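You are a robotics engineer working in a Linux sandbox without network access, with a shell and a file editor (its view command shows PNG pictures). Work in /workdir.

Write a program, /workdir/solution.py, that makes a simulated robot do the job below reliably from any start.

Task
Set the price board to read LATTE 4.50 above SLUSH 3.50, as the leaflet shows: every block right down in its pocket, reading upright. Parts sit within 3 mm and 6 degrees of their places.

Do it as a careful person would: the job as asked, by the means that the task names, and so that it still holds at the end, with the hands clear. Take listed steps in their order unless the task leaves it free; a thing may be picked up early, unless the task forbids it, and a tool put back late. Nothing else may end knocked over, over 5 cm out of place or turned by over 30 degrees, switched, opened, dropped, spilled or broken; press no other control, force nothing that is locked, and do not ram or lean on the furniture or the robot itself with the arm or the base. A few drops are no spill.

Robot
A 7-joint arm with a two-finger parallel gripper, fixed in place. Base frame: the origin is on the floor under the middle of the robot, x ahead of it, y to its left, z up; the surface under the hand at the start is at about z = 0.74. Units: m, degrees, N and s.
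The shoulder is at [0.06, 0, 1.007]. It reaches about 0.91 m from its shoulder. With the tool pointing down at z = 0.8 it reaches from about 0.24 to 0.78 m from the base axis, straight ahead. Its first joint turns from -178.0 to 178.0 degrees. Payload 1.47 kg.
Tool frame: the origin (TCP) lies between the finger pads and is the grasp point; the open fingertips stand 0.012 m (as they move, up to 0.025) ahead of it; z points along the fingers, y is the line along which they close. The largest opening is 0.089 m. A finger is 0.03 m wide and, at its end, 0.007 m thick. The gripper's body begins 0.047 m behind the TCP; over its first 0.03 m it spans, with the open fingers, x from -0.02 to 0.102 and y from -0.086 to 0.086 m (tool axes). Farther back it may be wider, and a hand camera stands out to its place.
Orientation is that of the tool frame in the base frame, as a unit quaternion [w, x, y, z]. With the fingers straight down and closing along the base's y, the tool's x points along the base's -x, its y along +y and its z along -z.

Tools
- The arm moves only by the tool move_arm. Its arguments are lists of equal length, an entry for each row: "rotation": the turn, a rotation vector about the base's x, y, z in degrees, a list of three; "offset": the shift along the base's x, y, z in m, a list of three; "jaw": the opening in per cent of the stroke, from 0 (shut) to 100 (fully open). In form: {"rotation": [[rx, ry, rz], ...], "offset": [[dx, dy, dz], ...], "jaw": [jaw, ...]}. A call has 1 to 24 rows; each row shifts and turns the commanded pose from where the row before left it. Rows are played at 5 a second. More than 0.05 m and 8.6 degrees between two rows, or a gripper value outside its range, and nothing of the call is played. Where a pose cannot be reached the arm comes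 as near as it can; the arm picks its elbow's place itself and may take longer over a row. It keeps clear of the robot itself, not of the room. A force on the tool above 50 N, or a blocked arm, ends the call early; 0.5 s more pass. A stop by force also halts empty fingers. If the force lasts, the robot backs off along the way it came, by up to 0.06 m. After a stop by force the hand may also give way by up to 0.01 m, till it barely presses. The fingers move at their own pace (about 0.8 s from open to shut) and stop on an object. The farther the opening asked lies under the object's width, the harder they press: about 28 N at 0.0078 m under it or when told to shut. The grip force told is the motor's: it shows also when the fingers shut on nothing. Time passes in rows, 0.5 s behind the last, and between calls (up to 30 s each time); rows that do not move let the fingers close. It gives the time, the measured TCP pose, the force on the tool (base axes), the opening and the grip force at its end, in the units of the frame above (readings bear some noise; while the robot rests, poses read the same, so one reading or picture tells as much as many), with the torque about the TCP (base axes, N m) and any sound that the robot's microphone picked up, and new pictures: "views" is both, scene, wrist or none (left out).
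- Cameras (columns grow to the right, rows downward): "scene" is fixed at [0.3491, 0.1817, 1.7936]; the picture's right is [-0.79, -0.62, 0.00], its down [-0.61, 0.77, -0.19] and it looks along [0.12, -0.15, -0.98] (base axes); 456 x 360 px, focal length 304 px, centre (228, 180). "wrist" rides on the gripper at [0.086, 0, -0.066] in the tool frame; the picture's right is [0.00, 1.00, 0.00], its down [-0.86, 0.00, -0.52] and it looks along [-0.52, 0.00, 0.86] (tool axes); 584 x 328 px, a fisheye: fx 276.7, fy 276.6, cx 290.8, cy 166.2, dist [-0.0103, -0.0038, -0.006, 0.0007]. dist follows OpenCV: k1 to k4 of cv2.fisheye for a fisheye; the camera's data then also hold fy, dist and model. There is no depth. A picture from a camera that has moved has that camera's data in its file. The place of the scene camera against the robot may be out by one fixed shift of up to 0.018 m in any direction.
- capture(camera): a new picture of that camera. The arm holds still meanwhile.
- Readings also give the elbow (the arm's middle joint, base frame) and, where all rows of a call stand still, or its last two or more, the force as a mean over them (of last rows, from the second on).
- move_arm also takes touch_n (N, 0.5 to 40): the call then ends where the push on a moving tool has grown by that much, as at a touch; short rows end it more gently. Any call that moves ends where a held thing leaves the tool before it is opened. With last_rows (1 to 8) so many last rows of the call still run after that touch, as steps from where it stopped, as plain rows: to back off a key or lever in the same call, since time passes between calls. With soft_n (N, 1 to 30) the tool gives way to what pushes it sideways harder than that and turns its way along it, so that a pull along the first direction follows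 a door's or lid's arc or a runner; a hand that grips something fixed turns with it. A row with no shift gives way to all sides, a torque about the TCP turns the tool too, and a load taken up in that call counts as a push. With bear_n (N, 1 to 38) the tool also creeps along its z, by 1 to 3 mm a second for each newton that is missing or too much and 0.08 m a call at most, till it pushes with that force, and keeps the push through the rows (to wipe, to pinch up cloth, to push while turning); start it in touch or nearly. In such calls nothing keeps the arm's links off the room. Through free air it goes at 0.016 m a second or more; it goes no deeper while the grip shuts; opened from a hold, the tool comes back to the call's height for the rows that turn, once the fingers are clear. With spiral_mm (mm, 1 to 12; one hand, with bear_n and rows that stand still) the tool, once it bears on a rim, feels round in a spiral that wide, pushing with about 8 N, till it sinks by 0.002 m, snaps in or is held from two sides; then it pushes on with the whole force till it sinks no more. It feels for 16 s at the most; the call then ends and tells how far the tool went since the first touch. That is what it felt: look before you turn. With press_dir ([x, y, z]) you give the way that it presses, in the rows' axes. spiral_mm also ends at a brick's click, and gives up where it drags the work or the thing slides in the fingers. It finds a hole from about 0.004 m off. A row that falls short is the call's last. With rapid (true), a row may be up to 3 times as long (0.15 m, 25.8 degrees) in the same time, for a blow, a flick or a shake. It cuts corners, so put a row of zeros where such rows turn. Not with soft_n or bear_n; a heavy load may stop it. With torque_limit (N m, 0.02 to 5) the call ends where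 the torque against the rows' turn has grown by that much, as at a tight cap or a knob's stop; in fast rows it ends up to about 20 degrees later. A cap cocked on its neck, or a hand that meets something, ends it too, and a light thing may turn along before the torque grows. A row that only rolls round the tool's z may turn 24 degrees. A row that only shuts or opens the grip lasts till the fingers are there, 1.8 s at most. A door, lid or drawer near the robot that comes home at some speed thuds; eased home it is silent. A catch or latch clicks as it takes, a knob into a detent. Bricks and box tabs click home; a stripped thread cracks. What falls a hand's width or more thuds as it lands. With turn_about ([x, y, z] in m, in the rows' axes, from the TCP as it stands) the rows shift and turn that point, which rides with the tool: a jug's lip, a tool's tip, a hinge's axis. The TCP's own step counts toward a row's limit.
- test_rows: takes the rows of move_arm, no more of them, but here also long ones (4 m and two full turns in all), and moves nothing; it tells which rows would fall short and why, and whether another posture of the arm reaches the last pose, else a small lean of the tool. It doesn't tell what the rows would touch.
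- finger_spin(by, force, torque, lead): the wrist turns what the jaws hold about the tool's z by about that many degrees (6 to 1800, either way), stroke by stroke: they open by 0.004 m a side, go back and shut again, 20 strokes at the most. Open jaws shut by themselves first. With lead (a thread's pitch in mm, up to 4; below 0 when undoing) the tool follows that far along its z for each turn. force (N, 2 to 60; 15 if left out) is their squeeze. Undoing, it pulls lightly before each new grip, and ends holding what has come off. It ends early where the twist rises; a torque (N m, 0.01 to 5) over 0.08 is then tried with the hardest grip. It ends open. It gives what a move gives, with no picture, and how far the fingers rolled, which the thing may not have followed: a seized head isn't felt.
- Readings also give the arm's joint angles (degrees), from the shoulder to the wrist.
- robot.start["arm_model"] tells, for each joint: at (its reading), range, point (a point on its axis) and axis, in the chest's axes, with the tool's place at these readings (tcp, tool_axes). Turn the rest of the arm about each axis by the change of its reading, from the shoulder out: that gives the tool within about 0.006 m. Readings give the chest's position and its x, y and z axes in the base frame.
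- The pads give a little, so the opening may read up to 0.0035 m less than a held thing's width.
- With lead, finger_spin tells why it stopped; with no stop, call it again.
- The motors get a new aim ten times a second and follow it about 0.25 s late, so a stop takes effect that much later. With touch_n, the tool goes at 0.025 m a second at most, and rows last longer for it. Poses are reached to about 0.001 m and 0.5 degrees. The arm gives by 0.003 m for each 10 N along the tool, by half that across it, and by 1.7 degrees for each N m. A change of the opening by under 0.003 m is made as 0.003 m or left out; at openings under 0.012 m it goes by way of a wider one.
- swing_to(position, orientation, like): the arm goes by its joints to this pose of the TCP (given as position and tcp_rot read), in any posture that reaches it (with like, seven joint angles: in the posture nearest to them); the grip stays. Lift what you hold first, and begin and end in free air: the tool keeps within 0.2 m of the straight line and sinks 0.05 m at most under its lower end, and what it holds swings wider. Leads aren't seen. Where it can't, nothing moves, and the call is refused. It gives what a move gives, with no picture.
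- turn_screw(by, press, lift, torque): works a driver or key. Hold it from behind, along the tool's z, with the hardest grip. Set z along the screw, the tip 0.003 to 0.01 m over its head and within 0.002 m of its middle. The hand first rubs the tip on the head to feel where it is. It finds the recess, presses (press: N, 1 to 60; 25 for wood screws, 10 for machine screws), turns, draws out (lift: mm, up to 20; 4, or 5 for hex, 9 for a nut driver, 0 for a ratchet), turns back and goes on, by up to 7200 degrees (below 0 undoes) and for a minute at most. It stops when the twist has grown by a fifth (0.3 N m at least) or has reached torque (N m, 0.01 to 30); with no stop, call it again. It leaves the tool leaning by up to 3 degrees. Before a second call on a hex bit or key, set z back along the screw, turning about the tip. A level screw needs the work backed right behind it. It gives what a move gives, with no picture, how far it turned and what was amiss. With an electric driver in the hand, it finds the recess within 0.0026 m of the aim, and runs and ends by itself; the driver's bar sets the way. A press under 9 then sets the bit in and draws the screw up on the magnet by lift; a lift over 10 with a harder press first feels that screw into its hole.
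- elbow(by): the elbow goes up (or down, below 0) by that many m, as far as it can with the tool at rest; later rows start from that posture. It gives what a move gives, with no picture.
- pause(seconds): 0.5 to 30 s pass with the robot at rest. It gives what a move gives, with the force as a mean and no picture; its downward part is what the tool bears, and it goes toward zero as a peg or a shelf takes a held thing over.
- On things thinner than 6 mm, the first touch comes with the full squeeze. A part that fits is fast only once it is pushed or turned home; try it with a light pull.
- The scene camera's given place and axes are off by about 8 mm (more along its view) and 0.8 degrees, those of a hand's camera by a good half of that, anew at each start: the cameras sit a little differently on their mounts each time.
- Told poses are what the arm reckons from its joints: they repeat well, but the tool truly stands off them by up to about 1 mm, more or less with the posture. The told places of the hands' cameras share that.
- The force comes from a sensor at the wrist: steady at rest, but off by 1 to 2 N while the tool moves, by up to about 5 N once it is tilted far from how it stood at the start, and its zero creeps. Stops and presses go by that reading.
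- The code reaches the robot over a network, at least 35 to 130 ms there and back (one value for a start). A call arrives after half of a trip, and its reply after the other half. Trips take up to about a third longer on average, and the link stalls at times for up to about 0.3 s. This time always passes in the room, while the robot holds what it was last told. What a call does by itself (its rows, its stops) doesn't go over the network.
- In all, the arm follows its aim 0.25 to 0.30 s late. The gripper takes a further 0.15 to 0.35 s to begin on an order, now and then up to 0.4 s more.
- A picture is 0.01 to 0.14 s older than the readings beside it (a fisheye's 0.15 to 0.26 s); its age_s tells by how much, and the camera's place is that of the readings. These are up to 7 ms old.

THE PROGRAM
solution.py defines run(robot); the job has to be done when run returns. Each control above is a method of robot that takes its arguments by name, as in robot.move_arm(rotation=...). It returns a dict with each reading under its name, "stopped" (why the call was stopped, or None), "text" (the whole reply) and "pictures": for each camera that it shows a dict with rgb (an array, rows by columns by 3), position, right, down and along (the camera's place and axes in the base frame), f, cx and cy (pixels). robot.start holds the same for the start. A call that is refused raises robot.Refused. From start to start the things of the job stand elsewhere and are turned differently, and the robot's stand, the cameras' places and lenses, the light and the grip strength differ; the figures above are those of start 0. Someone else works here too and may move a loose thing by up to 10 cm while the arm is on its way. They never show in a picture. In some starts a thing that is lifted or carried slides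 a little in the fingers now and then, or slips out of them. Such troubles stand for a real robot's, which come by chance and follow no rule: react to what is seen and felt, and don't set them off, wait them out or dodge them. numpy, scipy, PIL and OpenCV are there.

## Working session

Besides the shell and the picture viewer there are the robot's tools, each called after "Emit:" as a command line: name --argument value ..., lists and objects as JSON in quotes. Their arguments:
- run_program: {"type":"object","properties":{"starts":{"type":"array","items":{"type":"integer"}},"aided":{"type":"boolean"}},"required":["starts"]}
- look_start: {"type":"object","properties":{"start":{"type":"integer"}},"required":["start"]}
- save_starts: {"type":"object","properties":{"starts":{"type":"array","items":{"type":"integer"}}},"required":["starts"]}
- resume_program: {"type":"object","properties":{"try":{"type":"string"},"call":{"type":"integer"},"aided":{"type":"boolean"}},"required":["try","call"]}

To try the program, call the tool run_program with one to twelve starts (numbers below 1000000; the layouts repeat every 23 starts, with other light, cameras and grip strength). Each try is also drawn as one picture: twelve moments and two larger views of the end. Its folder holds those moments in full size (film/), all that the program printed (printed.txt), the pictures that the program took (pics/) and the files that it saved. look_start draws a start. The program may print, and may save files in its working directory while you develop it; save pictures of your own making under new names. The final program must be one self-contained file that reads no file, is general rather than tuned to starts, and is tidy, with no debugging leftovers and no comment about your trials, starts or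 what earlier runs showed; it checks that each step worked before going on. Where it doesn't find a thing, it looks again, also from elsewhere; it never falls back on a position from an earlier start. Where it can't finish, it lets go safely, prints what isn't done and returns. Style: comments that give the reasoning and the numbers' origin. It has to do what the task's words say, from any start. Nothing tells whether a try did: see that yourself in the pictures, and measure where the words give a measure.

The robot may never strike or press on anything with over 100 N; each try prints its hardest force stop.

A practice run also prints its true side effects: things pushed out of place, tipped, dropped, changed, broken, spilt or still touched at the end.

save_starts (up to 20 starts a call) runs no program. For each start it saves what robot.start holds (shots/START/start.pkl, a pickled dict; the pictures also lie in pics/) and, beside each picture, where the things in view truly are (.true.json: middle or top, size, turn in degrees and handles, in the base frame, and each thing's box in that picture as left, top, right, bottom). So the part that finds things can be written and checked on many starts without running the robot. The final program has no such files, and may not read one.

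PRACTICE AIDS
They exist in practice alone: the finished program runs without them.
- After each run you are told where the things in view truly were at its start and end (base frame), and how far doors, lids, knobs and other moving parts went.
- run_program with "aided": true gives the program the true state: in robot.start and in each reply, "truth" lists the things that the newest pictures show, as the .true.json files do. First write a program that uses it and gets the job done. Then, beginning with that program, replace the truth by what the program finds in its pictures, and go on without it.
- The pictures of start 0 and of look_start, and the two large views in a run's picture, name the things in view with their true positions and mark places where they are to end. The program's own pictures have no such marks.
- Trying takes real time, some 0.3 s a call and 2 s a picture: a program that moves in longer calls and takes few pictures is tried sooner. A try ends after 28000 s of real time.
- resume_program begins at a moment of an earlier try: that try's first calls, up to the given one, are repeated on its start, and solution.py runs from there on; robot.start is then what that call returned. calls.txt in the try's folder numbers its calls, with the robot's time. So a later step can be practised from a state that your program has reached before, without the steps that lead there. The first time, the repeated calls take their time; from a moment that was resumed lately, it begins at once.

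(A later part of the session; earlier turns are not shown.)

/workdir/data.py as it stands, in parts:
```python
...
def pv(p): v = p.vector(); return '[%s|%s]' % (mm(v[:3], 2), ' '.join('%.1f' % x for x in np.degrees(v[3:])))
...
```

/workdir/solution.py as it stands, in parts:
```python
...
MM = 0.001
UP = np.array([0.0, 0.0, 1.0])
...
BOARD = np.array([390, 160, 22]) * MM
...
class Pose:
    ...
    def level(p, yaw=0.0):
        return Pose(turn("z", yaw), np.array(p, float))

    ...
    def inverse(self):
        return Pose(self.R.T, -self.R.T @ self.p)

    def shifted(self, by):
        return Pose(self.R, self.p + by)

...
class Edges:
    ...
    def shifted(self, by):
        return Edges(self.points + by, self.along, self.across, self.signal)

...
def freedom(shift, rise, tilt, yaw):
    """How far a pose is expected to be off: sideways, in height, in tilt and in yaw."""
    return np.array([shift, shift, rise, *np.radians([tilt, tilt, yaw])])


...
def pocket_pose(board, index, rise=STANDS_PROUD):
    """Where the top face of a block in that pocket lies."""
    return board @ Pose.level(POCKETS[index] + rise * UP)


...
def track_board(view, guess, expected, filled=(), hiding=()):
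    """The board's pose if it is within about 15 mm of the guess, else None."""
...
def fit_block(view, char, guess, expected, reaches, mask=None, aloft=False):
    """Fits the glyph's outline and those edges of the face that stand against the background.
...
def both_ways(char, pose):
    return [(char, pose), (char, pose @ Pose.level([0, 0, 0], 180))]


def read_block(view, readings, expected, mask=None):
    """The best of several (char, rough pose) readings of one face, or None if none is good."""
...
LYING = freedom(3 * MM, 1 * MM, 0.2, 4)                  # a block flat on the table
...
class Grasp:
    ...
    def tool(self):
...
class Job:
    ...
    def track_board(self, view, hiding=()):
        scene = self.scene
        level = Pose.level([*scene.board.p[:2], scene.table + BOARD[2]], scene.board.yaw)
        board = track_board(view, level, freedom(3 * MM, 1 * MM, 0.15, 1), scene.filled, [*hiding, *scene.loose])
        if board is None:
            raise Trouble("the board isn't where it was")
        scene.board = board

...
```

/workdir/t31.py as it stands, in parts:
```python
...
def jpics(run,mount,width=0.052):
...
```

Emit:
run_program --starts '[9203,11504,13807,16110,18416,20720]'

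```text
start 9203: the program ran to its end; ended at 754 s after 437 calls; force stops 0; side effects: none; picture: runs/033_start9203/film.png
truly, at the start (base frame, m): price board middle [0.585, 0.105, 0.751], turned -95.0 degrees; letter block middle [0.751, 0.297, 0.749], turned -126.0 degrees; letter block middle [0.464, -0.171, 0.749], turned -75.0 degrees; letter block middle [0.772, -0.151, 0.749], turned 160.0 degrees; letter block middle [0.621, -0.217, 0.749], turned -95.0 degrees; letter block middle [0.638, 0.356, 0.749], turned -95.0 degrees; number block middle [0.611, -0.136, 0.749], turned -79.0 degrees; number block middle [0.744, 0.112, 0.749], turned -176.0 degrees; number block middle [0.815, 0.313, 0.749], turned 146.0 degrees; letter block middle [0.537, -0.183, 0.749], turned -176.0 degrees; letter block middle [0.608, 0.427, 0.749], turned -80.0 degrees; letter block middle [0.722, -0.064, 0.749], turned -6.0 degrees; letter block middle [0.455, 0.376, 0.749], turned 87.0 degrees; letter block middle [0.685, -0.214, 0.749], turned -170.0 degrees; number block middle [0.732, 0.203, 0.749], turned 42.0 degrees; number block middle [0.437, 0.263, 0.749], turned -91.0 degrees
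truly, at the end (base frame, m): price board middle [0.58, 0.104, 0.751], turned -95.0 degrees; letter block middle [0.566, 0.23, 0.764], turned -96.0 degrees; letter block middle [0.634, 0.223, 0.764], turned -96.0 degrees; letter block middle [0.626, 0.142, 0.764], turned -96.0 degrees; letter block middle [0.63, 0.182, 0.764], turned -96.0 degrees; letter block middle [0.622, 0.101, 0.764], turned -95.0 degrees; number block middle [0.615, 0.03, 0.764], turned -96.0 degrees; number block middle [0.611, -0.023, 0.764], turned -95.0 degrees; number block middle [0.539, -0.057, 0.764], turned -96.0 degrees; letter block middle [0.57, 0.27, 0.764], turned -96.0 degrees; letter block middle [0.637, 0.264, 0.764], turned -95.0 degrees; letter block middle [0.562, 0.189, 0.764], turned -95.0 degrees; letter block middle [0.558, 0.148, 0.764], turned -96.0 degrees; letter block middle [0.554, 0.107, 0.764], turned -96.0 degrees; number block middle [0.548, 0.036, 0.764], turned -94.0 degrees; number block middle [0.543, -0.016, 0.764], turned -95.0 degrees
Done: the board reads LATTE 4.50 above SLUSH 3.50.

start 11504: the program ran to its end; ended at 735 s after 436 calls; force stops 0; side effects: none; picture: runs/033_start11504/film.png
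truly, at the start (base frame, m): price board middle [0.511, 0.004, 0.751], turned -97.0 degrees; letter block middle [0.786, 0.166, 0.749], turned -101.0 degrees; letter block middle [0.429, -0.244, 0.749], turned -90.0 degrees; letter block middle [0.71, -0.33, 0.749], turned -180.0 degrees; letter block middle [0.515, -0.274, 0.749], turned -91.0 degrees; letter block middle [0.698, 0.173, 0.749], turned -105.0 degrees; number block middle [0.578, -0.246, 0.749], turned -65.0 degrees; number block middle [0.686, 0.057, 0.749], turned 171.0 degrees; number block middle [0.652, 0.33, 0.749], turned -164.0 degrees; letter block middle [0.492, -0.338, 0.749], turned -173.0 degrees; letter block middle [0.703, 0.23, 0.749], turned -67.0 degrees; letter block middle [0.721, -0.151, 0.749], turned -2.0 degrees; letter block middle [0.564, 0.322, 0.749], turned -113.0 degrees; letter block middle [0.641, -0.263, 0.749], turned 56.0 degrees; number block middle [0.718, 0.122, 0.749], turned -89.0 degrees; number block middle [0.472, 0.25, 0.749], turned -132.0 degrees
truly, at the end (base frame, m): price board middle [0.508, 0.005, 0.751], turned -97.0 degrees; letter block middle [0.497, 0.13, 0.764], turned -97.0 degrees; letter block middle [0.565, 0.122, 0.764], turned -97.0 degrees; letter block middle [0.555, 0.041, 0.764], turned -97.0 degrees; letter block middle [0.56, 0.081, 0.764], turned -97.0 degrees; letter block middle [0.55, 0.0, 0.764], turned -97.0 degrees; number block middle [0.541, -0.071, 0.764], turned -97.0 degrees; number block middle [0.535, -0.123, 0.764], turned -97.0 degrees; number block middle [0.529, -0.164, 0.764], turned -97.0 degrees; letter block middle [0.487, 0.049, 0.764], turned -97.0 degrees; letter block middle [0.57, 0.163, 0.764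], turned -97.0 degrees; letter block middle [0.492, 0.09, 0.764], turned -98.0 degrees; letter block middle [0.502, 0.171, 0.764], turned -97.0 degrees; letter block middle [0.482, 0.008, 0.764], turned -97.0 degrees; number block middle [0.473, -0.062, 0.764], turned -97.0 degrees; number block middle [0.467, -0.115, 0.764], turned -97.0 degrees
Done: the board reads LATTE 4.50 above SLUSH 3.50.

start 13807: the program ran to its end; ended at 720 s after 431 calls; force stops 0; side effects: none; picture: runs/033_start13807/film.png
truly, at the start (base frame, m): price board middle [0.521, 0.047, 0.751], turned -80.0 degrees; letter block middle [0.685, 0.263, 0.749], turned -99.0 degrees; letter block middle [0.463, -0.193, 0.749], turned -87.0 degrees; letter block middle [0.794, -0.235, 0.749], turned 179.0 degrees; letter block middle [0.576, -0.294, 0.749], turned -89.0 degrees; letter block middle [0.609, 0.289, 0.749], turned -93.0 degrees; number block middle [0.563, -0.215, 0.749], turned -69.0 degrees; number block middle [0.72, 0.083, 0.749], turned -154.0 degrees; number block middle [0.607, 0.421, 0.749], turned -160.0 degrees; letter block middle [0.427, -0.281, 0.749], turned -168.0 degrees; letter block middle [0.694, 0.365, 0.749], turned -126.0 degrees; letter block middle [0.719, -0.125, 0.749], turned 24.0 degrees; letter block middle [0.412, 0.374, 0.749], turned -96.0 degrees; letter block middle [0.65, -0.23, 0.749], turned -130.0 degrees; number block middle [0.747, 0.2, 0.749], turned -17.0 degrees; number block middle [0.516, 0.305, 0.749], turned -40.0 degrees
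truly, at the end (base frame, m): price board middle [0.518, 0.048, 0.751], turned -80.0 degrees; letter block middle [0.532, 0.217, 0.764], turned -80.0 degrees; letter block middle [0.539, 0.177, 0.764], turned -80.0 degrees; letter block middle [0.553, 0.096, 0.764], turned -81.0 degrees; letter block middle [0.546, 0.136, 0.764], turned -80.0 degrees; letter block middle [0.559, 0.055, 0.764], turned -80.0 degrees; number block middle [0.571, -0.015, 0.764], turned -80.0 degrees; number block middle [0.513, -0.079, 0.764], turned -80.0 degrees; number block middle [0.587, -0.107, 0.764], turned -80.0 degrees; letter block middle [0.486, 0.084, 0.764], turned -80.0 degrees; letter block middle [0.472, 0.165, 0.764], turned -81.0 degrees; letter block middle [0.479, 0.125, 0.764], turned -80.0 degrees; letter block middle [0.465, 0.206, 0.764], turned -81.0 degrees; letter block middle [0.493, 0.044, 0.764], turned -81.0 degrees; number block middle [0.505, -0.026, 0.764], turned -81.0 degrees; number block middle [0.581, -0.067, 0.764], turned -81.0 degrees
Done: the board reads LATTE 4.50 above SLUSH 3.50.

start 16110: the program ran to its end; ended at 668 s after 404 calls; force stops 0; side effects: none; picture: runs/033_start16110/film.png
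truly, at the start (base frame, m): price board middle [0.515, 0.048, 0.751], turned -98.0 degrees; letter block middle [0.662, 0.254, 0.749], turned -113.0 degrees; letter block middle [0.429, -0.232, 0.749], turned -77.0 degrees; letter block middle [0.656, -0.307, 0.749], turned 146.0 degrees; letter block middle [0.581, -0.318, 0.749], turned -96.0 degrees; letter block middle [0.59, 0.301, 0.749], turned -75.0 degrees; number block middle [0.576, -0.251, 0.749], turned -95.0 degrees; number block middle [0.676, 0.1, 0.749], turned -145.0 degrees; number block middle [0.662, 0.333, 0.749], turned -174.0 degrees; letter block middle [0.503, -0.212, 0.749], turned 154.0 degrees; letter block middle [0.619, 0.396, 0.749], turned -101.0 degrees; letter block middle [0.687, -0.14, 0.749], turned -136.0 degrees; letter block middle [0.523, 0.375, 0.749], turned -76.0 degrees; letter block middle [0.705, -0.235, 0.749], turned 171.0 degrees; number block middle [0.697, 0.177, 0.749], turned -105.0 degrees; number block middle [0.507, 0.31, 0.749], turned -132.0 degrees
truly, at the end (base frame, m): price board middle [0.514, 0.048, 0.751], turned -98.0 degrees; letter block middle [0.579, 0.205, 0.764], turned -98.0 degrees; letter block middle [0.573, 0.164, 0.764], turned -98.0 degrees; letter block middle [0.567, 0.124, 0.764], turned -99.0 degrees; letter block middle [0.561, 0.083, 0.764], turned -98.0 degrees; letter block middle [0.555, 0.043, 0.764], turned -98.0 degrees; number block middle [0.545, -0.028, 0.764], turned -98.0 degrees; number block middle [0.47, -0.07, 0.764], turned -98.0 degrees; number block middle [0.532, -0.121, 0.764], turned -98.0 degrees; letter block middle [0.511, 0.215, 0.764], turned -98.0 degrees; letter block middle [0.506, 0.174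, 0.764], turned -98.0 degrees; letter block middle [0.5, 0.134, 0.764], turned -98.0 degrees; letter block middle [0.494, 0.093, 0.764], turned -99.0 degrees; letter block middle [0.488, 0.052, 0.764], turned -99.0 degrees; number block middle [0.478, -0.018, 0.764], turned -98.0 degrees; number block middle [0.537, -0.08, 0.764], turned -98.0 degrees
Done: the board reads LATTE 4.50 above SLUSH 3.50.

start 18416: the program ran to its end; ended at 911 s after 526 calls; force stops 0; side effects: none; picture: runs/033_start18416/film.png
truly, at the start (base frame, m): price board middle [0.613, 0.099, 0.751], turned -86.0 degrees; letter block middle [0.773, 0.341, 0.749], turned -88.0 degrees; letter block middle [0.454, -0.096, 0.749], turned -85.0 degrees; letter block middle [0.703, -0.227, 0.749], turned 170.0 degrees; letter block middle [0.623, -0.256, 0.749], turned -97.0 degrees; letter block middle [0.655, 0.36, 0.749], turned -116.0 degrees; number block middle [0.638, -0.156, 0.749], turned -79.0 degrees; number block middle [0.765, 0.15, 0.749], turned -156.0 degrees; number block middle [0.718, 0.463, 0.749], turned 172.0 degrees; letter block middle [0.53, -0.178, 0.749], turned 81.0 degrees; letter block middle [0.656, 0.455, 0.749], turned -105.0 degrees; letter block middle [0.756, -0.054, 0.749], turned -31.0 degrees; letter block middle [0.594, 0.456, 0.749], turned -89.0 degrees; letter block middle [0.767, -0.164, 0.749], turned -127.0 degrees; number block middle [0.767, 0.246, 0.749], turned -11.0 degrees; number block middle [0.464, 0.253, 0.749], turned -89.0 degrees
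truly, at the end (base frame, m): price board middle [0.61, 0.098, 0.751], turned -86.0 degrees; letter block middle [0.576, 0.22, 0.764], turned -86.0 degrees; letter block middle [0.644, 0.225, 0.764], turned -86.0 degrees; letter block middle [0.646, 0.184, 0.764], turned -86.0 degrees; letter block middle [0.649, 0.143, 0.764], turned -86.0 degrees; letter block middle [0.652, 0.102, 0.764], turned -86.0 degrees; number block middle [0.657, 0.031, 0.764], turned -86.0 degrees; number block middle [0.593, -0.027, 0.764], turned -86.0 degrees; number block middle [0.596, -0.068, 0.764], turned -86.0 degrees; letter block middle [0.581, 0.138, 0.764], turned -86.0 degrees; letter block middle [0.641, 0.265, 0.764], turned -86.0 degrees; letter block middle [0.579, 0.179, 0.764], turned -86.0 degrees; letter block middle [0.573, 0.261, 0.764], turned -86.0 degrees; letter block middle [0.584, 0.097, 0.764], turned -86.0 degrees; number block middle [0.589, 0.026, 0.764], turned -86.0 degrees; number block middle [0.661, -0.022, 0.764], turned -86.0 degrees
Looking again: the block slipped out of the fingers.
Done: the board reads LATTE 4.50 above SLUSH 3.50.

start 20720: the program ran to its end; ended at 764 s after 451 calls; force stops 0; side effects: none; picture: runs/033_start20720/film.png
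truly, at the start (base frame, m): price board middle [0.518, 0.203, 0.751], turned -93.0 degrees; letter block middle [0.754, 0.429, 0.749], turned -115.0 degrees; letter block middle [0.468, -0.074, 0.749], turned -72.0 degrees; letter block middle [0.724, -0.086, 0.749], turned 180.0 degrees; letter block middle [0.46, -0.128, 0.749], turned -76.0 degrees; letter block middle [0.58, 0.436, 0.749], turned -73.0 degrees; number block middle [0.58, -0.089, 0.749], turned -63.0 degrees; number block middle [0.716, 0.273, 0.749], turned 153.0 degrees; number block middle [0.687, 0.545, 0.749], turned 174.0 degrees; letter block middle [0.592, -0.168, 0.749], turned 177.0 degrees; letter block middle [0.59, 0.536, 0.749], turned -108.0 degrees; letter block middle [0.687, 0.061, 0.749], turned -26.0 degrees; letter block middle [0.386, 0.484, 0.749], turned 176.0 degrees; letter block middle [0.656, -0.066, 0.749], turned -147.0 degrees; number block middle [0.672, 0.366, 0.749], turned -154.0 degrees; number block middle [0.476, 0.448, 0.749], turned -90.0 degrees
truly, at the end (base frame, m): price board middle [0.514, 0.203, 0.751], turned -93.0 degrees; letter block middle [0.495, 0.327, 0.764], turned -93.0 degrees; letter block middle [0.562, 0.324, 0.764], turned -93.0 degrees; letter block middle [0.559, 0.242, 0.764], turned -93.0 degrees; letter block middle [0.561, 0.283, 0.764], turned -93.0 degrees; letter block middle [0.557, 0.201, 0.764], turned -93.0 degrees; number block middle [0.553, 0.13, 0.764], turned -93.0 degrees; number block middle [0.483, 0.08, 0.764], turned -93.0 degrees; number block middle [0.481, 0.039, 0.764], turned -93.0 degrees; letter block middle [0.496, 0.368, 0.764], turned -93.0 degrees; letter block middle [0.564, 0.365, 0.764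], turned -93.0 degrees; letter block middle [0.493, 0.286, 0.764], turned -93.0 degrees; letter block middle [0.491, 0.245, 0.764], turned -93.0 degrees; letter block middle [0.489, 0.204, 0.764], turned -93.0 degrees; number block middle [0.485, 0.133, 0.764], turned -93.0 degrees; number block middle [0.551, 0.077, 0.764], turned -93.0 degrees
Looking again: the fingers didn't get the block L.
Done: the board reads LATTE 4.50 above SLUSH 3.50.
```

```bash
cd /workdir && ls runs/033_start9203 runs/033_start9203/film && python -c "
from PIL import Image
import glob
for f in sorted(glob.glob('runs/033_start9203/film/*'))[-3:]+['runs/033_start9203/film.png']: print(f,Image.open(f).size)
"; ls runs/033_start9203/pics | tail -4
```

```text
runs/033_start9203:
calls.txt
film
film.png
pics
printed.txt
solution.py

runs/033_start9203/film:
00_0s.png
01_40s.png
02_66s.png
03_103s.png
04_131s.png
05_186s.png
06_234s.png
07_323s.png
08_399s.png
09_550s.png
10_644s.png
11_754s.png
runs/033_start9203/film/09_550s.png (640, 400)
runs/033_start9203/film/10_644s.png (640, 400)
runs/033_start9203/film/11_754s.png (640, 400)
runs/033_start9203/film.png (1280, 1000)
484_wrist.json
484_wrist.png
486_wrist.json
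486_wrist.png
```

View /workdir/runs/033_start18416/film.png

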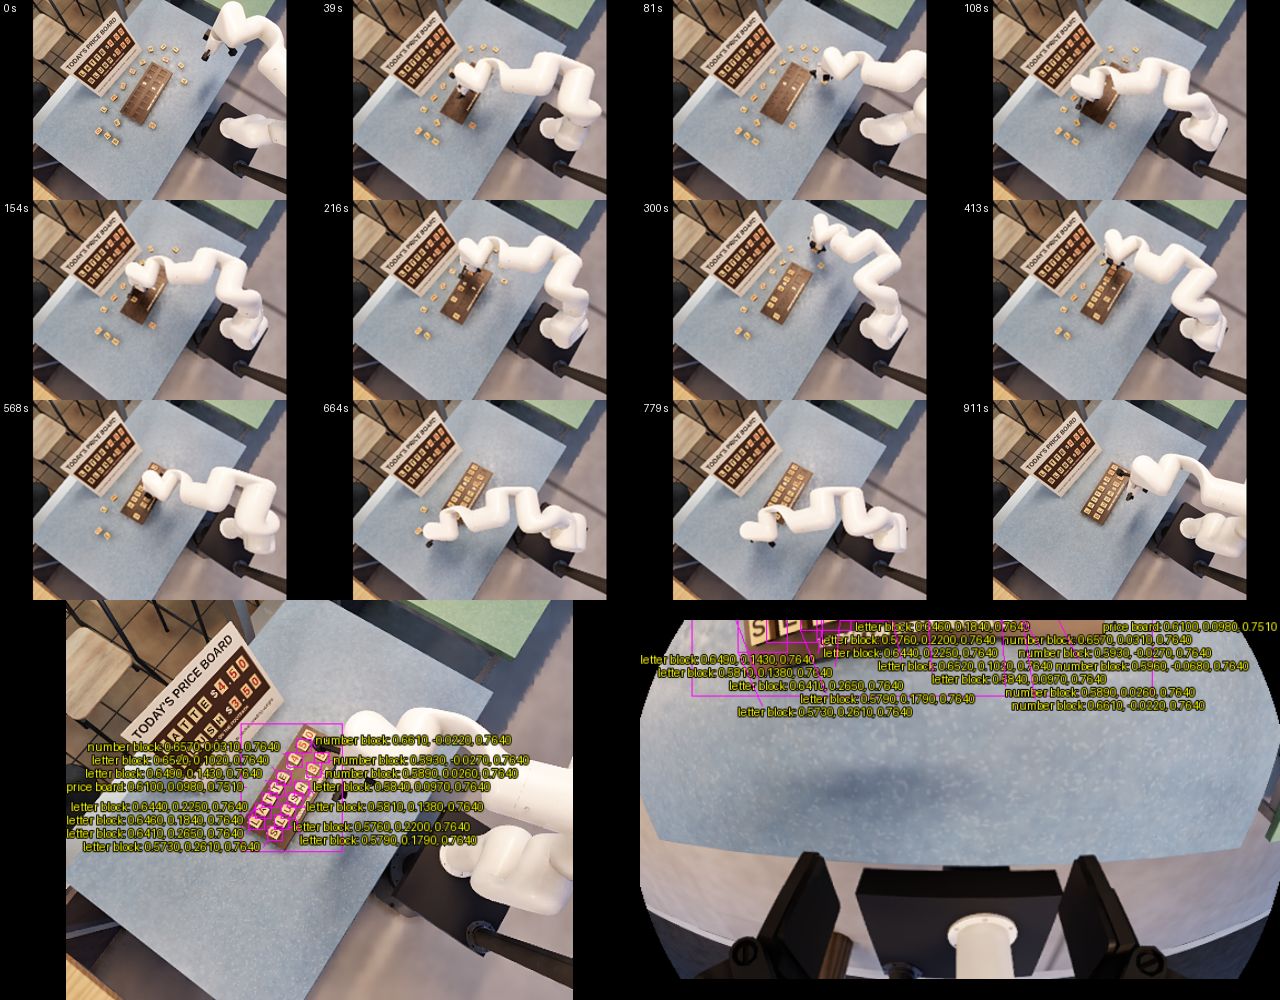

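```bash
cd /workdir && cat > t41.py <<'E'
import glob,sys,cv2,numpy as np
rows=[]
for r in sorted(glob.glob('runs/%s_*'%sys.argv[1])):
    fs=sorted(glob.glob(r+'/pics/*_wrist.png'),key=lambda f:int(f.split('/')[-1].split('_')[0]))[-2:]
    im=np.hstack([cv2.imread(f)[:260] for f in fs]); cv2.putText(im,r[5:],(5,20),0,.6,(0,255,255),2); rows.append(im)
cv2.imwrite('v/end_%s.png'%sys.argv[1],np.vstack(rows))
E
python t41.py 033
```

```text
(no output)
```

View /workdir/v/end_033.png

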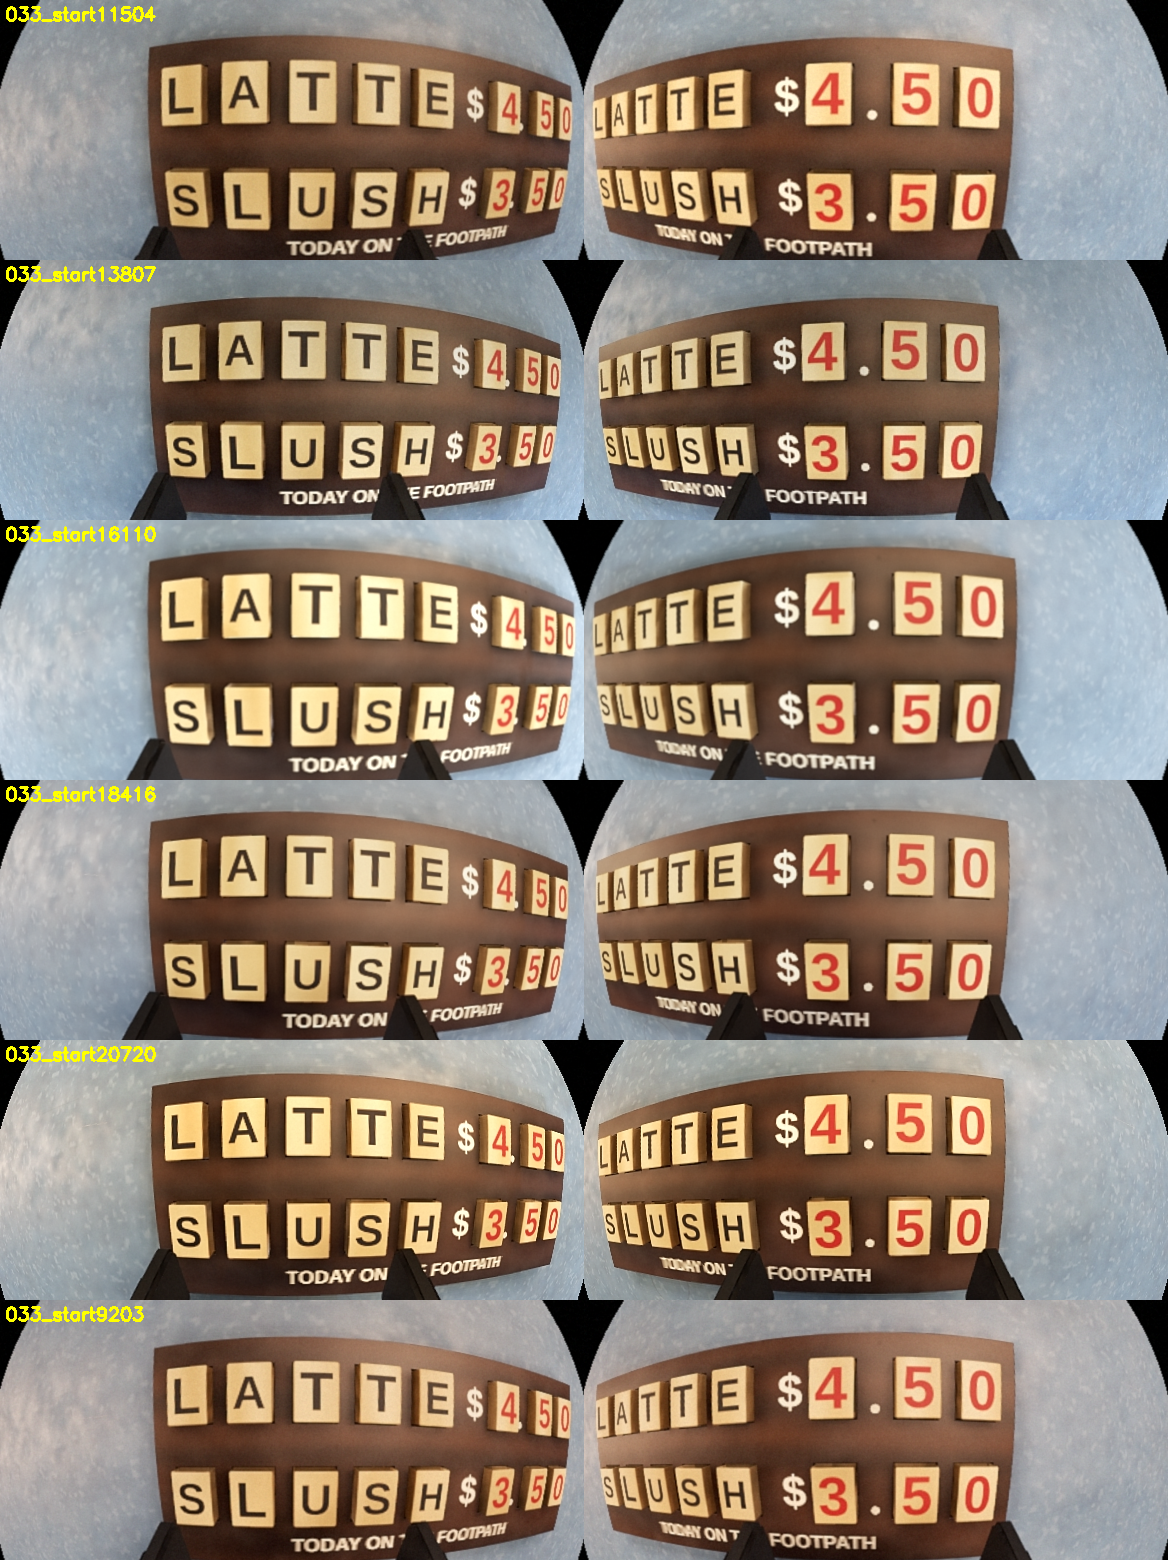

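Emit:
run_program --starts '[52,51,54,55,57,58]'

```text
start 52: the program ran to its end; ended at 967 s after 537 calls; force stops 0; side effects: none; picture: runs/034_start52/film.png
truly, at the start (base frame, m): price board middle [0.556, 0.203, 0.751], turned 89.0 degrees; letter block middle [0.697, 0.425, 0.749], turned -103.0 degrees; letter block middle [0.418, 0.027, 0.749], turned -73.0 degrees; letter block middle [0.729, -0.067, 0.749], turned -172.0 degrees; letter block middle [0.714, -0.149, 0.749], turned -86.0 degrees; letter block middle [0.637, 0.449, 0.749], turned -70.0 degrees; number block middle [0.575, -0.101, 0.749], turned -71.0 degrees; number block middle [0.677, 0.251, 0.749], turned -160.0 degrees; number block middle [0.747, 0.518, 0.749], turned 168.0 degrees; letter block middle [0.585, -0.041, 0.749], turned -153.0 degrees; letter block middle [0.621, 0.557, 0.749], turned -107.0 degrees; letter block middle [0.682, 0.042, 0.749], turned 26.0 degrees; letter block middle [0.428, 0.448, 0.749], turned -45.0 degrees; letter block middle [0.644, -0.091, 0.749], turned 171.0 degrees; number block middle [0.688, 0.351, 0.749], turned -71.0 degrees; number block middle [0.547, 0.477, 0.749], turned -66.0 degrees
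truly, at the end (base frame, m): price board middle [0.553, 0.202, 0.751], turned 89.0 degrees; letter block middle [0.576, 0.078, 0.764], turned 88.0 degrees; letter block middle [0.508, 0.08, 0.764], turned 89.0 degrees; letter block middle [0.509, 0.121, 0.764], turned 88.0 degrees; letter block middle [0.51, 0.162, 0.764], turned 88.0 degrees; letter block middle [0.511, 0.203, 0.764], turned 89.0 degrees; number block middle [0.513, 0.274, 0.764], turned 89.0 degrees; number block middle [0.582, 0.325, 0.764], turned 89.0 degrees; number block middle [0.583, 0.366, 0.764], turned 88.0 degrees; letter block middle [0.575, 0.037, 0.764], turned 88.0 degrees; letter block middle [0.507, 0.039, 0.764], turned 89.0 degrees; letter block middle [0.577, 0.119, 0.764], turned 89.0 degrees; letter block middle [0.578, 0.16, 0.764], turned 88.0 degrees; letter block middle [0.579, 0.201, 0.764], turned 88.0 degrees; number block middle [0.581, 0.272, 0.764], turned 88.0 degrees; number block middle [0.514, 0.327, 0.764], turned 89.0 degrees
Looking again: the block slipped out of the fingers.
Looking again: the block slipped out of the fingers.
Looking again: the fingers didn't get the block 0.
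Done: the board reads LATTE 4.50 above SLUSH 3.50.

start 51: the program ran to its end; ended at 807 s after 471 calls; force stops 0; side effects: none; picture: runs/034_start51/film.png
truly, at the start (base frame, m): price board middle [0.598, 0.129, 0.751], turned -87.0 degrees; letter block middle [0.717, 0.37, 0.749], turned -83.0 degrees; letter block middle [0.452, -0.085, 0.749], turned -47.0 degrees; letter block middle [0.716, -0.219, 0.749], turned 162.0 degrees; letter block middle [0.645, -0.2, 0.749], turned -65.0 degrees; letter block middle [0.653, 0.366, 0.749], turned -73.0 degrees; number block middle [0.606, -0.121, 0.749], turned -41.0 degrees; number block middle [0.728, 0.192, 0.749], turned -175.0 degrees; number block middle [0.72, 0.474, 0.749], turned -165.0 degrees; letter block middle [0.577, -0.185, 0.749], turned 175.0 degrees; letter block middle [0.641, 0.464, 0.749], turned -130.0 degrees; letter block middle [0.735, -0.004, 0.749], turned 23.0 degrees; letter block middle [0.461, 0.379, 0.749], turned -26.0 degrees; letter block middle [0.705, -0.138, 0.749], turned 162.0 degrees; number block middle [0.728, 0.254, 0.749], turned -101.0 degrees; number block middle [0.456, 0.257, 0.749], turned -117.0 degrees
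truly, at the end (base frame, m): price board middle [0.595, 0.128, 0.751], turned -87.0 degrees; letter block middle [0.564, 0.251, 0.764], turned -88.0 degrees; letter block middle [0.632, 0.253, 0.764], turned -87.0 degrees; letter block middle [0.634, 0.213, 0.764], turned -88.0 degrees; letter block middle [0.636, 0.172, 0.764], turned -87.0 degrees; letter block middle [0.637, 0.131, 0.764], turned -87.0 degrees; number block middle [0.641, 0.06, 0.764], turned -87.0 degrees; number block middle [0.575, 0.004, 0.764], turned -87.0 degrees; number block middle [0.577, -0.037, 0.764], turned -88.0 degrees; letter block middle [0.562, 0.292, 0.764], turned -88.0 degrees; letter block middle [0.63, 0.295, 0.764], turned -88.0 degrees; letter block middle [0.566, 0.21, 0.764], turned -87.0 degrees; letter block middle [0.568, 0.169, 0.764], turned -88.0 degrees; letter block middle [0.57, 0.128, 0.764], turned -88.0 degrees; number block middle [0.573, 0.057, 0.764], turned -88.0 degrees; number block middle [0.643, 0.007, 0.764], turned -88.0 degrees
Looking again: the block 5 doesn't lie as it did.
Done: the board reads LATTE 4.50 above SLUSH 3.50.

start 54: the program ran to its end; ended at 781 s after 433 calls; force stops 0; side effects: none; picture: runs/034_start54/film.png
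truly, at the start (base frame, m): price board middle [0.575, 0.041, 0.751], turned -90.0 degrees; letter block middle [0.721, 0.295, 0.749], turned -67.0 degrees; letter block middle [0.429, -0.166, 0.749], turned -53.0 degrees; letter block middle [0.563, -0.347, 0.749], turned 155.0 degrees; letter block middle [0.489, -0.187, 0.749], turned -89.0 degrees; letter block middle [0.614, 0.287, 0.749], turned -78.0 degrees; number block middle [0.593, -0.248, 0.749], turned -49.0 degrees; number block middle [0.732, 0.063, 0.749], turned 167.0 degrees; number block middle [0.6, 0.422, 0.749], turned -172.0 degrees; letter block middle [0.525, -0.24, 0.749], turned -146.0 degrees; letter block middle [0.629, 0.361, 0.749], turned -135.0 degrees; letter block middle [0.706, -0.132, 0.749], turned 30.0 degrees; letter block middle [0.509, 0.399, 0.749], turned -55.0 degrees; letter block middle [0.713, -0.236, 0.749], turned -139.0 degrees; number block middle [0.706, 0.222, 0.749], turned 57.0 degrees; number block middle [0.557, 0.287, 0.749], turned -94.0 degrees
truly, at the end (base frame, m): price board middle [0.573, 0.041, 0.751], turned -90.0 degrees; letter block middle [0.547, 0.164, 0.764], turned -90.0 degrees; letter block middle [0.615, 0.165, 0.764], turned -89.0 degrees; letter block middle [0.615, 0.124, 0.764], turned -90.0 degrees; letter block middle [0.615, 0.083, 0.764], turned -90.0 degrees; letter block middle [0.615, 0.042, 0.764], turned -90.0 degrees; number block middle [0.616, -0.029, 0.764], turned -90.0 degrees; number block middle [0.548, -0.083, 0.764], turned -90.0 degrees; number block middle [0.616, -0.123, 0.764], turned -90.0 degrees; letter block middle [0.547, 0.205, 0.764], turned -90.0 degrees; letter block middle [0.615, 0.206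, 0.764], turned -90.0 degrees; letter block middle [0.547, 0.123, 0.764], turned -90.0 degrees; letter block middle [0.547, 0.082, 0.764], turned -90.0 degrees; letter block middle [0.547, 0.041, 0.764], turned -90.0 degrees; number block middle [0.548, -0.03, 0.764], turned -90.0 degrees; number block middle [0.616, -0.082, 0.764], turned -90.0 degrees
Looking again: the block slipped out of the fingers.
Done: the board reads LATTE 4.50 above SLUSH 3.50.

start 55: the program ran to its end; ended at 707 s after 428 calls; force stops 0; side effects: none; picture: runs/034_start55/film.png
truly, at the start (base frame, m): price board middle [0.515, 0.09, 0.751], turned -94.0 degrees; letter block middle [0.673, 0.342, 0.749], turned -81.0 degrees; letter block middle [0.49, -0.143, 0.749], turned -95.0 degrees; letter block middle [0.748, -0.245, 0.749], turned -169.0 degrees; letter block middle [0.568, -0.277, 0.749], turned -77.0 degrees; letter block middle [0.673, 0.287, 0.749], turned -73.0 degrees; number block middle [0.606, -0.176, 0.749], turned -103.0 degrees; number block middle [0.64, 0.183, 0.749], turned -177.0 degrees; number block middle [0.757, 0.357, 0.749], turned -158.0 degrees; letter block middle [0.461, -0.237, 0.749], turned 164.0 degrees; letter block middle [0.577, 0.445, 0.749], turned -99.0 degrees; letter block middle [0.684, -0.061, 0.749], turned 14.0 degrees; letter block middle [0.375, 0.406, 0.749], turned -45.0 degrees; letter block middle [0.697, -0.15, 0.749], turned 163.0 degrees; number block middle [0.705, 0.236, 0.749], turned -85.0 degrees; number block middle [0.555, 0.363, 0.749], turned -167.0 degrees
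truly, at the end (base frame, m): price board middle [0.511, 0.089, 0.751], turned -94.0 degrees; letter block middle [0.495, 0.215, 0.764], turned -95.0 degrees; letter block middle [0.563, 0.21, 0.764], turned -95.0 degrees; letter block middle [0.556, 0.128, 0.764], turned -95.0 degrees; letter block middle [0.56, 0.169, 0.764], turned -95.0 degrees; letter block middle [0.553, 0.087, 0.764], turned -95.0 degrees; number block middle [0.548, 0.016, 0.764], turned -94.0 degrees; number block middle [0.544, -0.037, 0.764], turned -94.0 degrees; number block middle [0.473, -0.073, 0.764], turned -95.0 degrees; letter block middle [0.498, 0.256, 0.764], turned -95.0 degrees; letter block middle [0.566, 0.25, 0.764], turned -94.0 degrees; letter block middle [0.492, 0.174, 0.764], turned -94.0 degrees; letter block middle [0.489, 0.133, 0.764], turned -95.0 degrees; letter block middle [0.486, 0.092, 0.764], turned -94.0 degrees; number block middle [0.48, 0.021, 0.764], turned -95.0 degrees; number block middle [0.476, -0.032, 0.764], turned -95.0 degrees
Done: the board reads LATTE 4.50 above SLUSH 3.50.

start 57: the program ran to its end; ended at 781 s after 450 calls; force stops 0; side effects: none; picture: runs/034_start57/film.png
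truly, at the start (base frame, m): price board middle [0.574, 0.06, 0.751], turned -90.0 degrees; letter block middle [0.701, 0.285, 0.749], turned -109.0 degrees; letter block middle [0.455, -0.167, 0.749], turned -94.0 degrees; letter block middle [0.713, -0.3, 0.749], turned 163.0 degrees; letter block middle [0.616, -0.317, 0.749], turned -83.0 degrees; letter block middle [0.63, 0.295, 0.749], turned -81.0 degrees; number block middle [0.569, -0.211, 0.749], turned -48.0 degrees; number block middle [0.706, 0.082, 0.749], turned 176.0 degrees; number block middle [0.729, 0.384, 0.749], turned -172.0 degrees; letter block middle [0.445, -0.272, 0.749], turned 162.0 degrees; letter block middle [0.524, 0.407, 0.749], turned -71.0 degrees; letter block middle [0.723, -0.087, 0.749], turned 15.0 degrees; letter block middle [0.382, 0.321, 0.749], turned 47.0 degrees; letter block middle [0.64, -0.194, 0.749], turned -178.0 degrees; number block middle [0.7, 0.174, 0.749], turned -105.0 degrees; number block middle [0.509, 0.328, 0.749], turned -122.0 degrees
truly, at the end (base frame, m): price board middle [0.573, 0.06, 0.751], turned -90.0 degrees; letter block middle [0.614, 0.225, 0.764], turned -89.0 degrees; letter block middle [0.615, 0.184, 0.764], turned -90.0 degrees; letter block middle [0.615, 0.101, 0.764], turned -90.0 degrees; letter block middle [0.615, 0.142, 0.764], turned -90.0 degrees; letter block middle [0.615, 0.061, 0.764], turned -90.0 degrees; number block middle [0.615, -0.011, 0.764], turned -90.0 degrees; number block middle [0.548, -0.064, 0.764], turned -90.0 degrees; number block middle [0.548, -0.105, 0.764], turned -90.0 degrees; letter block middle [0.547, 0.101, 0.764], turned -90.0 degrees; letter block middle [0.547, 0.183, 0.764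], turned -90.0 degrees; letter block middle [0.547, 0.142, 0.764], turned -90.0 degrees; letter block middle [0.546, 0.224, 0.764], turned -90.0 degrees; letter block middle [0.547, 0.06, 0.764], turned -90.0 degrees; number block middle [0.547, -0.011, 0.764], turned -90.0 degrees; number block middle [0.616, -0.064, 0.764], turned -90.0 degrees
Looking again: the fingers didn't get the block T.
Done: the board reads LATTE 4.50 above SLUSH 3.50.

start 58: the program ran to its end; ended at 781 s after 465 calls; force stops 0; side effects: none; picture: runs/034_start58/film.png
truly, at the start (base frame, m): price board middle [0.528, 0.095, 0.751], turned -84.0 degrees; letter block middle [0.704, 0.322, 0.749], turned -65.0 degrees; letter block middle [0.463, -0.148, 0.749], turned -62.0 degrees; letter block middle [0.661, -0.275, 0.749], turned -165.0 degrees; letter block middle [0.591, -0.203, 0.749], turned -92.0 degrees; letter block middle [0.591, 0.337, 0.749], turned -91.0 degrees; number block middle [0.598, -0.15, 0.749], turned -104.0 degrees; number block middle [0.693, 0.101, 0.749], turned 180.0 degrees; number block middle [0.66, 0.437, 0.749], turned 155.0 degrees; letter block middle [0.471, -0.254, 0.749], turned 161.0 degrees; letter block middle [0.578, 0.391, 0.749], turned -118.0 degrees; letter block middle [0.709, -0.04, 0.749], turned 4.0 degrees; letter block middle [0.466, 0.442, 0.749], turned -81.0 degrees; letter block middle [0.703, -0.176, 0.749], turned -175.0 degrees; number block middle [0.702, 0.227, 0.749], turned 176.0 degrees; number block middle [0.49, 0.375, 0.749], turned -124.0 degrees
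truly, at the end (base frame, m): price board middle [0.524, 0.094, 0.751], turned -83.0 degrees; letter block middle [0.484, 0.214, 0.764], turned -83.0 degrees; letter block middle [0.551, 0.222, 0.764], turned -83.0 degrees; letter block middle [0.556, 0.181, 0.764], turned -84.0 degrees; letter block middle [0.561, 0.141, 0.764], turned -84.0 degrees; letter block middle [0.565, 0.1, 0.764], turned -84.0 degrees; number block middle [0.573, 0.029, 0.764], turned -83.0 degrees; number block middle [0.512, -0.031, 0.764], turned -84.0 degrees; number block middle [0.517, -0.072, 0.764], turned -84.0 degrees; letter block middle [0.479, 0.255, 0.764], turned -84.0 degrees; letter block middle [0.547, 0.263, 0.764], turned -83.0 degrees; letter block middle [0.489, 0.174, 0.764], turned -83.0 degrees; letter block middle [0.493, 0.133, 0.764], turned -84.0 degrees; letter block middle [0.498, 0.092, 0.764], turned -83.0 degrees; number block middle [0.506, 0.021, 0.764], turned -83.0 degrees; number block middle [0.58, -0.023, 0.764], turned -83.0 degrees
Looking again: the block H doesn't lie as it did.
Done: the board reads LATTE 4.50 above SLUSH 3.50.
```

```bash
cd /workdir && python t41.py 034 && cat t31.py | head -30 && cat t37.py && cat runs/034_start52/pics/$(ls runs/034_start52/pics | grep json | tail -1) && tail -5 runs/034_start52/calls.txt | cut -c1-300
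```

```text
from data import *
import json,os
def jpics(run,mount,width=0.052):
    d0=pickle.load(open(glob.glob('runs/024_start35/log.pkl')[0],'rb'))[0][3]
    v0=mk(d0); cam_in_tool=v0.tool.inverse()@v0.told
    for f in sorted(glob.glob(run+'/pics/*_wrist.json')):
        j=json.load(open(f)); j['rgb']=cv2.imread(f[:-5]+'.png')[...,::-1]
        for k in ('f','fy','cx','cy','dist'): j.setdefault(k,d0['pictures']['wrist'][k])
        axes=np.column_stack([j[k] for k in ('right','down','along')])
        told=Pose(Rotation.from_matrix(axes).as_matrix(),np.array(j['position']))
        yield os.path.basename(f)[:3],View(j,told@cam_in_tool.inverse(),width,mount)
if __name__=='__main__':
    r=pickle.load(open('runs/024_start35/ev.pkl','rb'))[0]; mount=Pose.from_vector(r['mount'])
    for n,v in jpics('runs/023_start35',mount):
        if v.tool.p[2]>0.86 or v.tool.p[2]<.81: continue
        for b in find_blocks(v,np.r_[v.tool.p[:2],r['table']+.018],.06,LYING):
            if b.char=='0':
                fits=[fit_block(v,c,q,LYING,(2,2,1.5)) for c,q in both_ways('0',b.pose)]
                print(n,mm(b.pose.p,0),'yaw %.0f tool %.0f'%(b.pose.yaw,v.tool.yaw),'d %.3f'%b.distance,['%.3f'%f.misfit for f in fits],['%.3f'%likeness(v,'0',f.pose) for f in fits])
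from t31 import *
run=glob.glob('runs/%s*'%sys.argv[1])[0]
T={int(l.split()[0]):float(l.split()[1]) for l in open(run+'/calls.txt') if l[0].isdigit()}
out=[]
for n,v in jpics(run,I):
    a=angles(v.tool); out.append('%s:%s h%d%s'%(n,mm(v.tool.p,0).replace(' ',','),a[0],' l%d'%a[1] if abs(a[1])>3 else ''))
print(' | '.join(out))
{"position": [0.5267, 0.3008, 0.9437], "right": [0.0284, 0.9997, 0.0016], "down": [0.9793, -0.0281, 0.2004], "along": [0.2004, -0.0042, -0.9797], "f": 276.7, "cx": 290.8, "cy": 166.2, "fy": 276.6, "dist": [-0.0103, -0.0038, -0.006, 0.0007], "model": "fisheye", "age_s": 0.185}533 951.5 s move_arm
534 957.0 s move_arm
535 960.6 s swing_to
536 966.0 s move_arm
537 966.8 s swing_to
```

View /workdir/v/end_034.png

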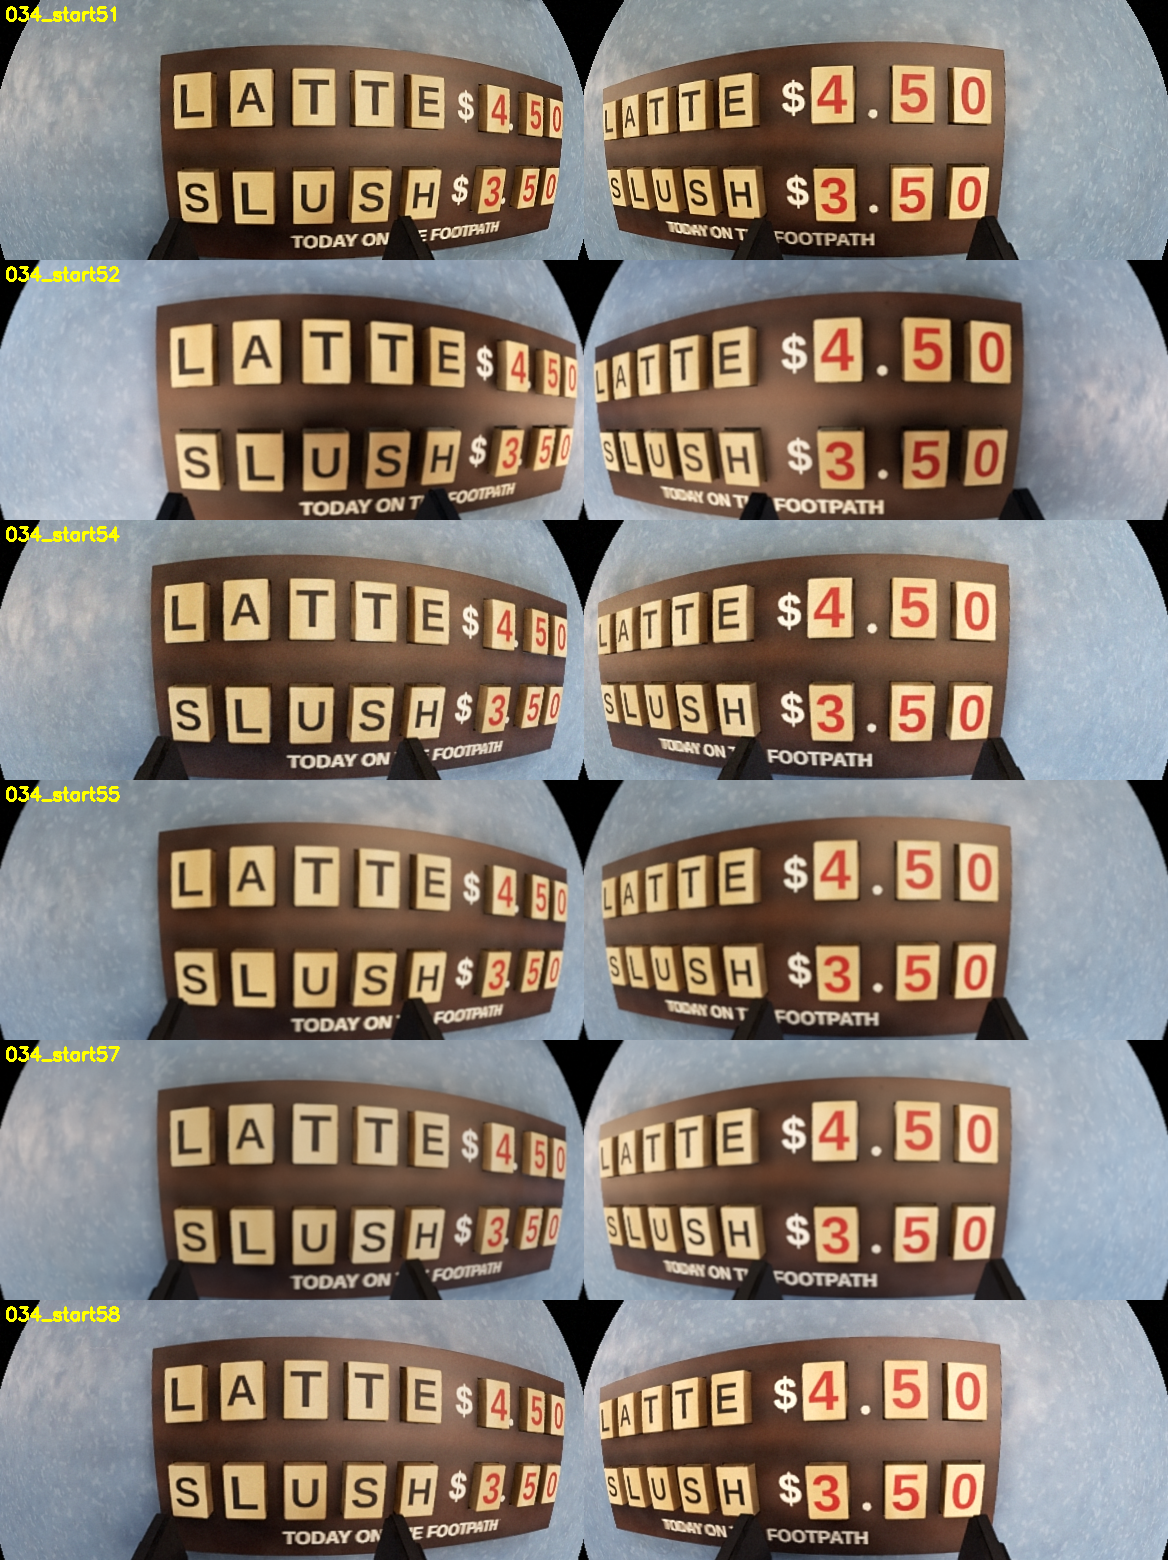

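```bash
cd /workdir && cat > t42.py <<'E'
from t31 import *
for run in sorted(glob.glob('runs/03[34]_*')):
    n,v=list(jpics(run,I,0.089))[-1]
    yaw=v.tool.yaw-90
    guess=Pose.level([*v.tool.p[:2],.762],yaw)@Pose.level([-BOARD[0]/4,0.03,0])
    b=track_board(v,guess,freedom(8*MM,8*MM,1,1),set(range(16)))
    out=[]
    for i in (7,15):
        seat=pocket_pose(b,i); k=read_block(v,[('0',seat.shifted(2*MM*UP))],freedom(2*MM,4*MM,3,2))
        m=[fit_block(v,c,q,LYING,(4,3,2,1.5)).misfit for c,q in both_ways('0',k.pose)]
        out.append(pv(seat.inverse()@k.pose)+' up %.2f/ down %.2f'%tuple(m))
    print(run[9:],*out)
E
python t42.py; cmp solution.py final_v3.py && cmp solution.py runs/034_start58/solution.py && echo same; cat runs/03[34]_*/printed.txt | sort | uniq -c
```

```text
start11504 [0.37 0.06 -0.71|1.2 -0.5 0.1] up 0.08/ down 0.23 [0.22 -0.04 -0.27|0.0 0.4 0.4] up 0.05/ down 0.09
start13807 [0.25 0.09 -0.63|0.9 0.9 0.4] up 0.05/ down 0.26 [0.27 -0.19 -0.60|0.8 0.1 0.7] up 0.06/ down 0.13
start16110 [0.40 0.03 -0.71|-0.1 -0.0 0.0] up 0.04/ down 0.31 [0.35 -0.15 -0.57|0.0 0.4 0.4] up 0.04/ down 0.11
start18416 [0.38 0.14 -0.87|1.5 -0.1 0.5] up 0.10/ down 0.22 [0.38 -0.09 -0.79|-0.4 0.1 -0.0] up 0.04/ down 0.12
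start20720 [0.19 0.06 -0.41|0.1 0.6 0.0] up 0.05/ down 0.30 [0.33 -0.30 -0.97|0.4 -0.6 0.0] up 0.05/ down 0.13
start9203 [0.44 0.09 -0.94|1.1 -0.3 0.1] up 0.06/ down 0.22 [0.24 0.04 -0.33|0.1 0.7 0.1] up 0.05/ down 0.11
start51 [0.51 0.36 -1.07|0.7 0.0 0.1] up 0.04/ down 0.23 [0.20 -0.05 -0.43|0.9 0.0 0.0] up 0.04/ down 0.09
start52 [0.39 0.02 -0.84|-0.5 0.4 -0.1] up 0.03/ down 0.29 [0.27 -0.10 -0.26|0.5 0.4 0.2] up 0.05/ down 0.09
start54 [0.51 0.16 -1.23|0.9 -0.8 0.3] up 0.07/ down 0.25 [0.29 -0.11 -0.51|-0.1 0.5 0.1] up 0.05/ down 0.12
start55 [0.48 0.17 -1.13|0.5 0.1 0.1] up 0.03/ down 0.22 [0.44 -0.22 -0.91|0.6 -0.0 0.1] up 0.04/ down 0.11
start57 [0.48 0.11 -1.04|0.7 -0.0 0.2] up 0.04/ down 0.22 [0.48 -0.05 -0.80|0.5 -0.1 -0.2] up 0.04/ down 0.11
start58 [0.42 0.14 -1.01|1.0 -0.2 0.4] up 0.06/ down 0.25 [0.28 -0.08 -0.56|0.2 0.2 -0.3] up 0.09/ down 0.15
same
     12 Done: the board reads LATTE 4.50 above SLUSH 3.50.
      1 Looking again: the block 5 doesn't lie as it did.
      1 Looking again: the block H doesn't lie as it did.
      4 Looking again: the block slipped out of the fingers.
      1 Looking again: the fingers didn't get the block 0.
      1 Looking again: the fingers didn't get the block L.
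      1 Looking again: the fingers didn't get the block T.
```

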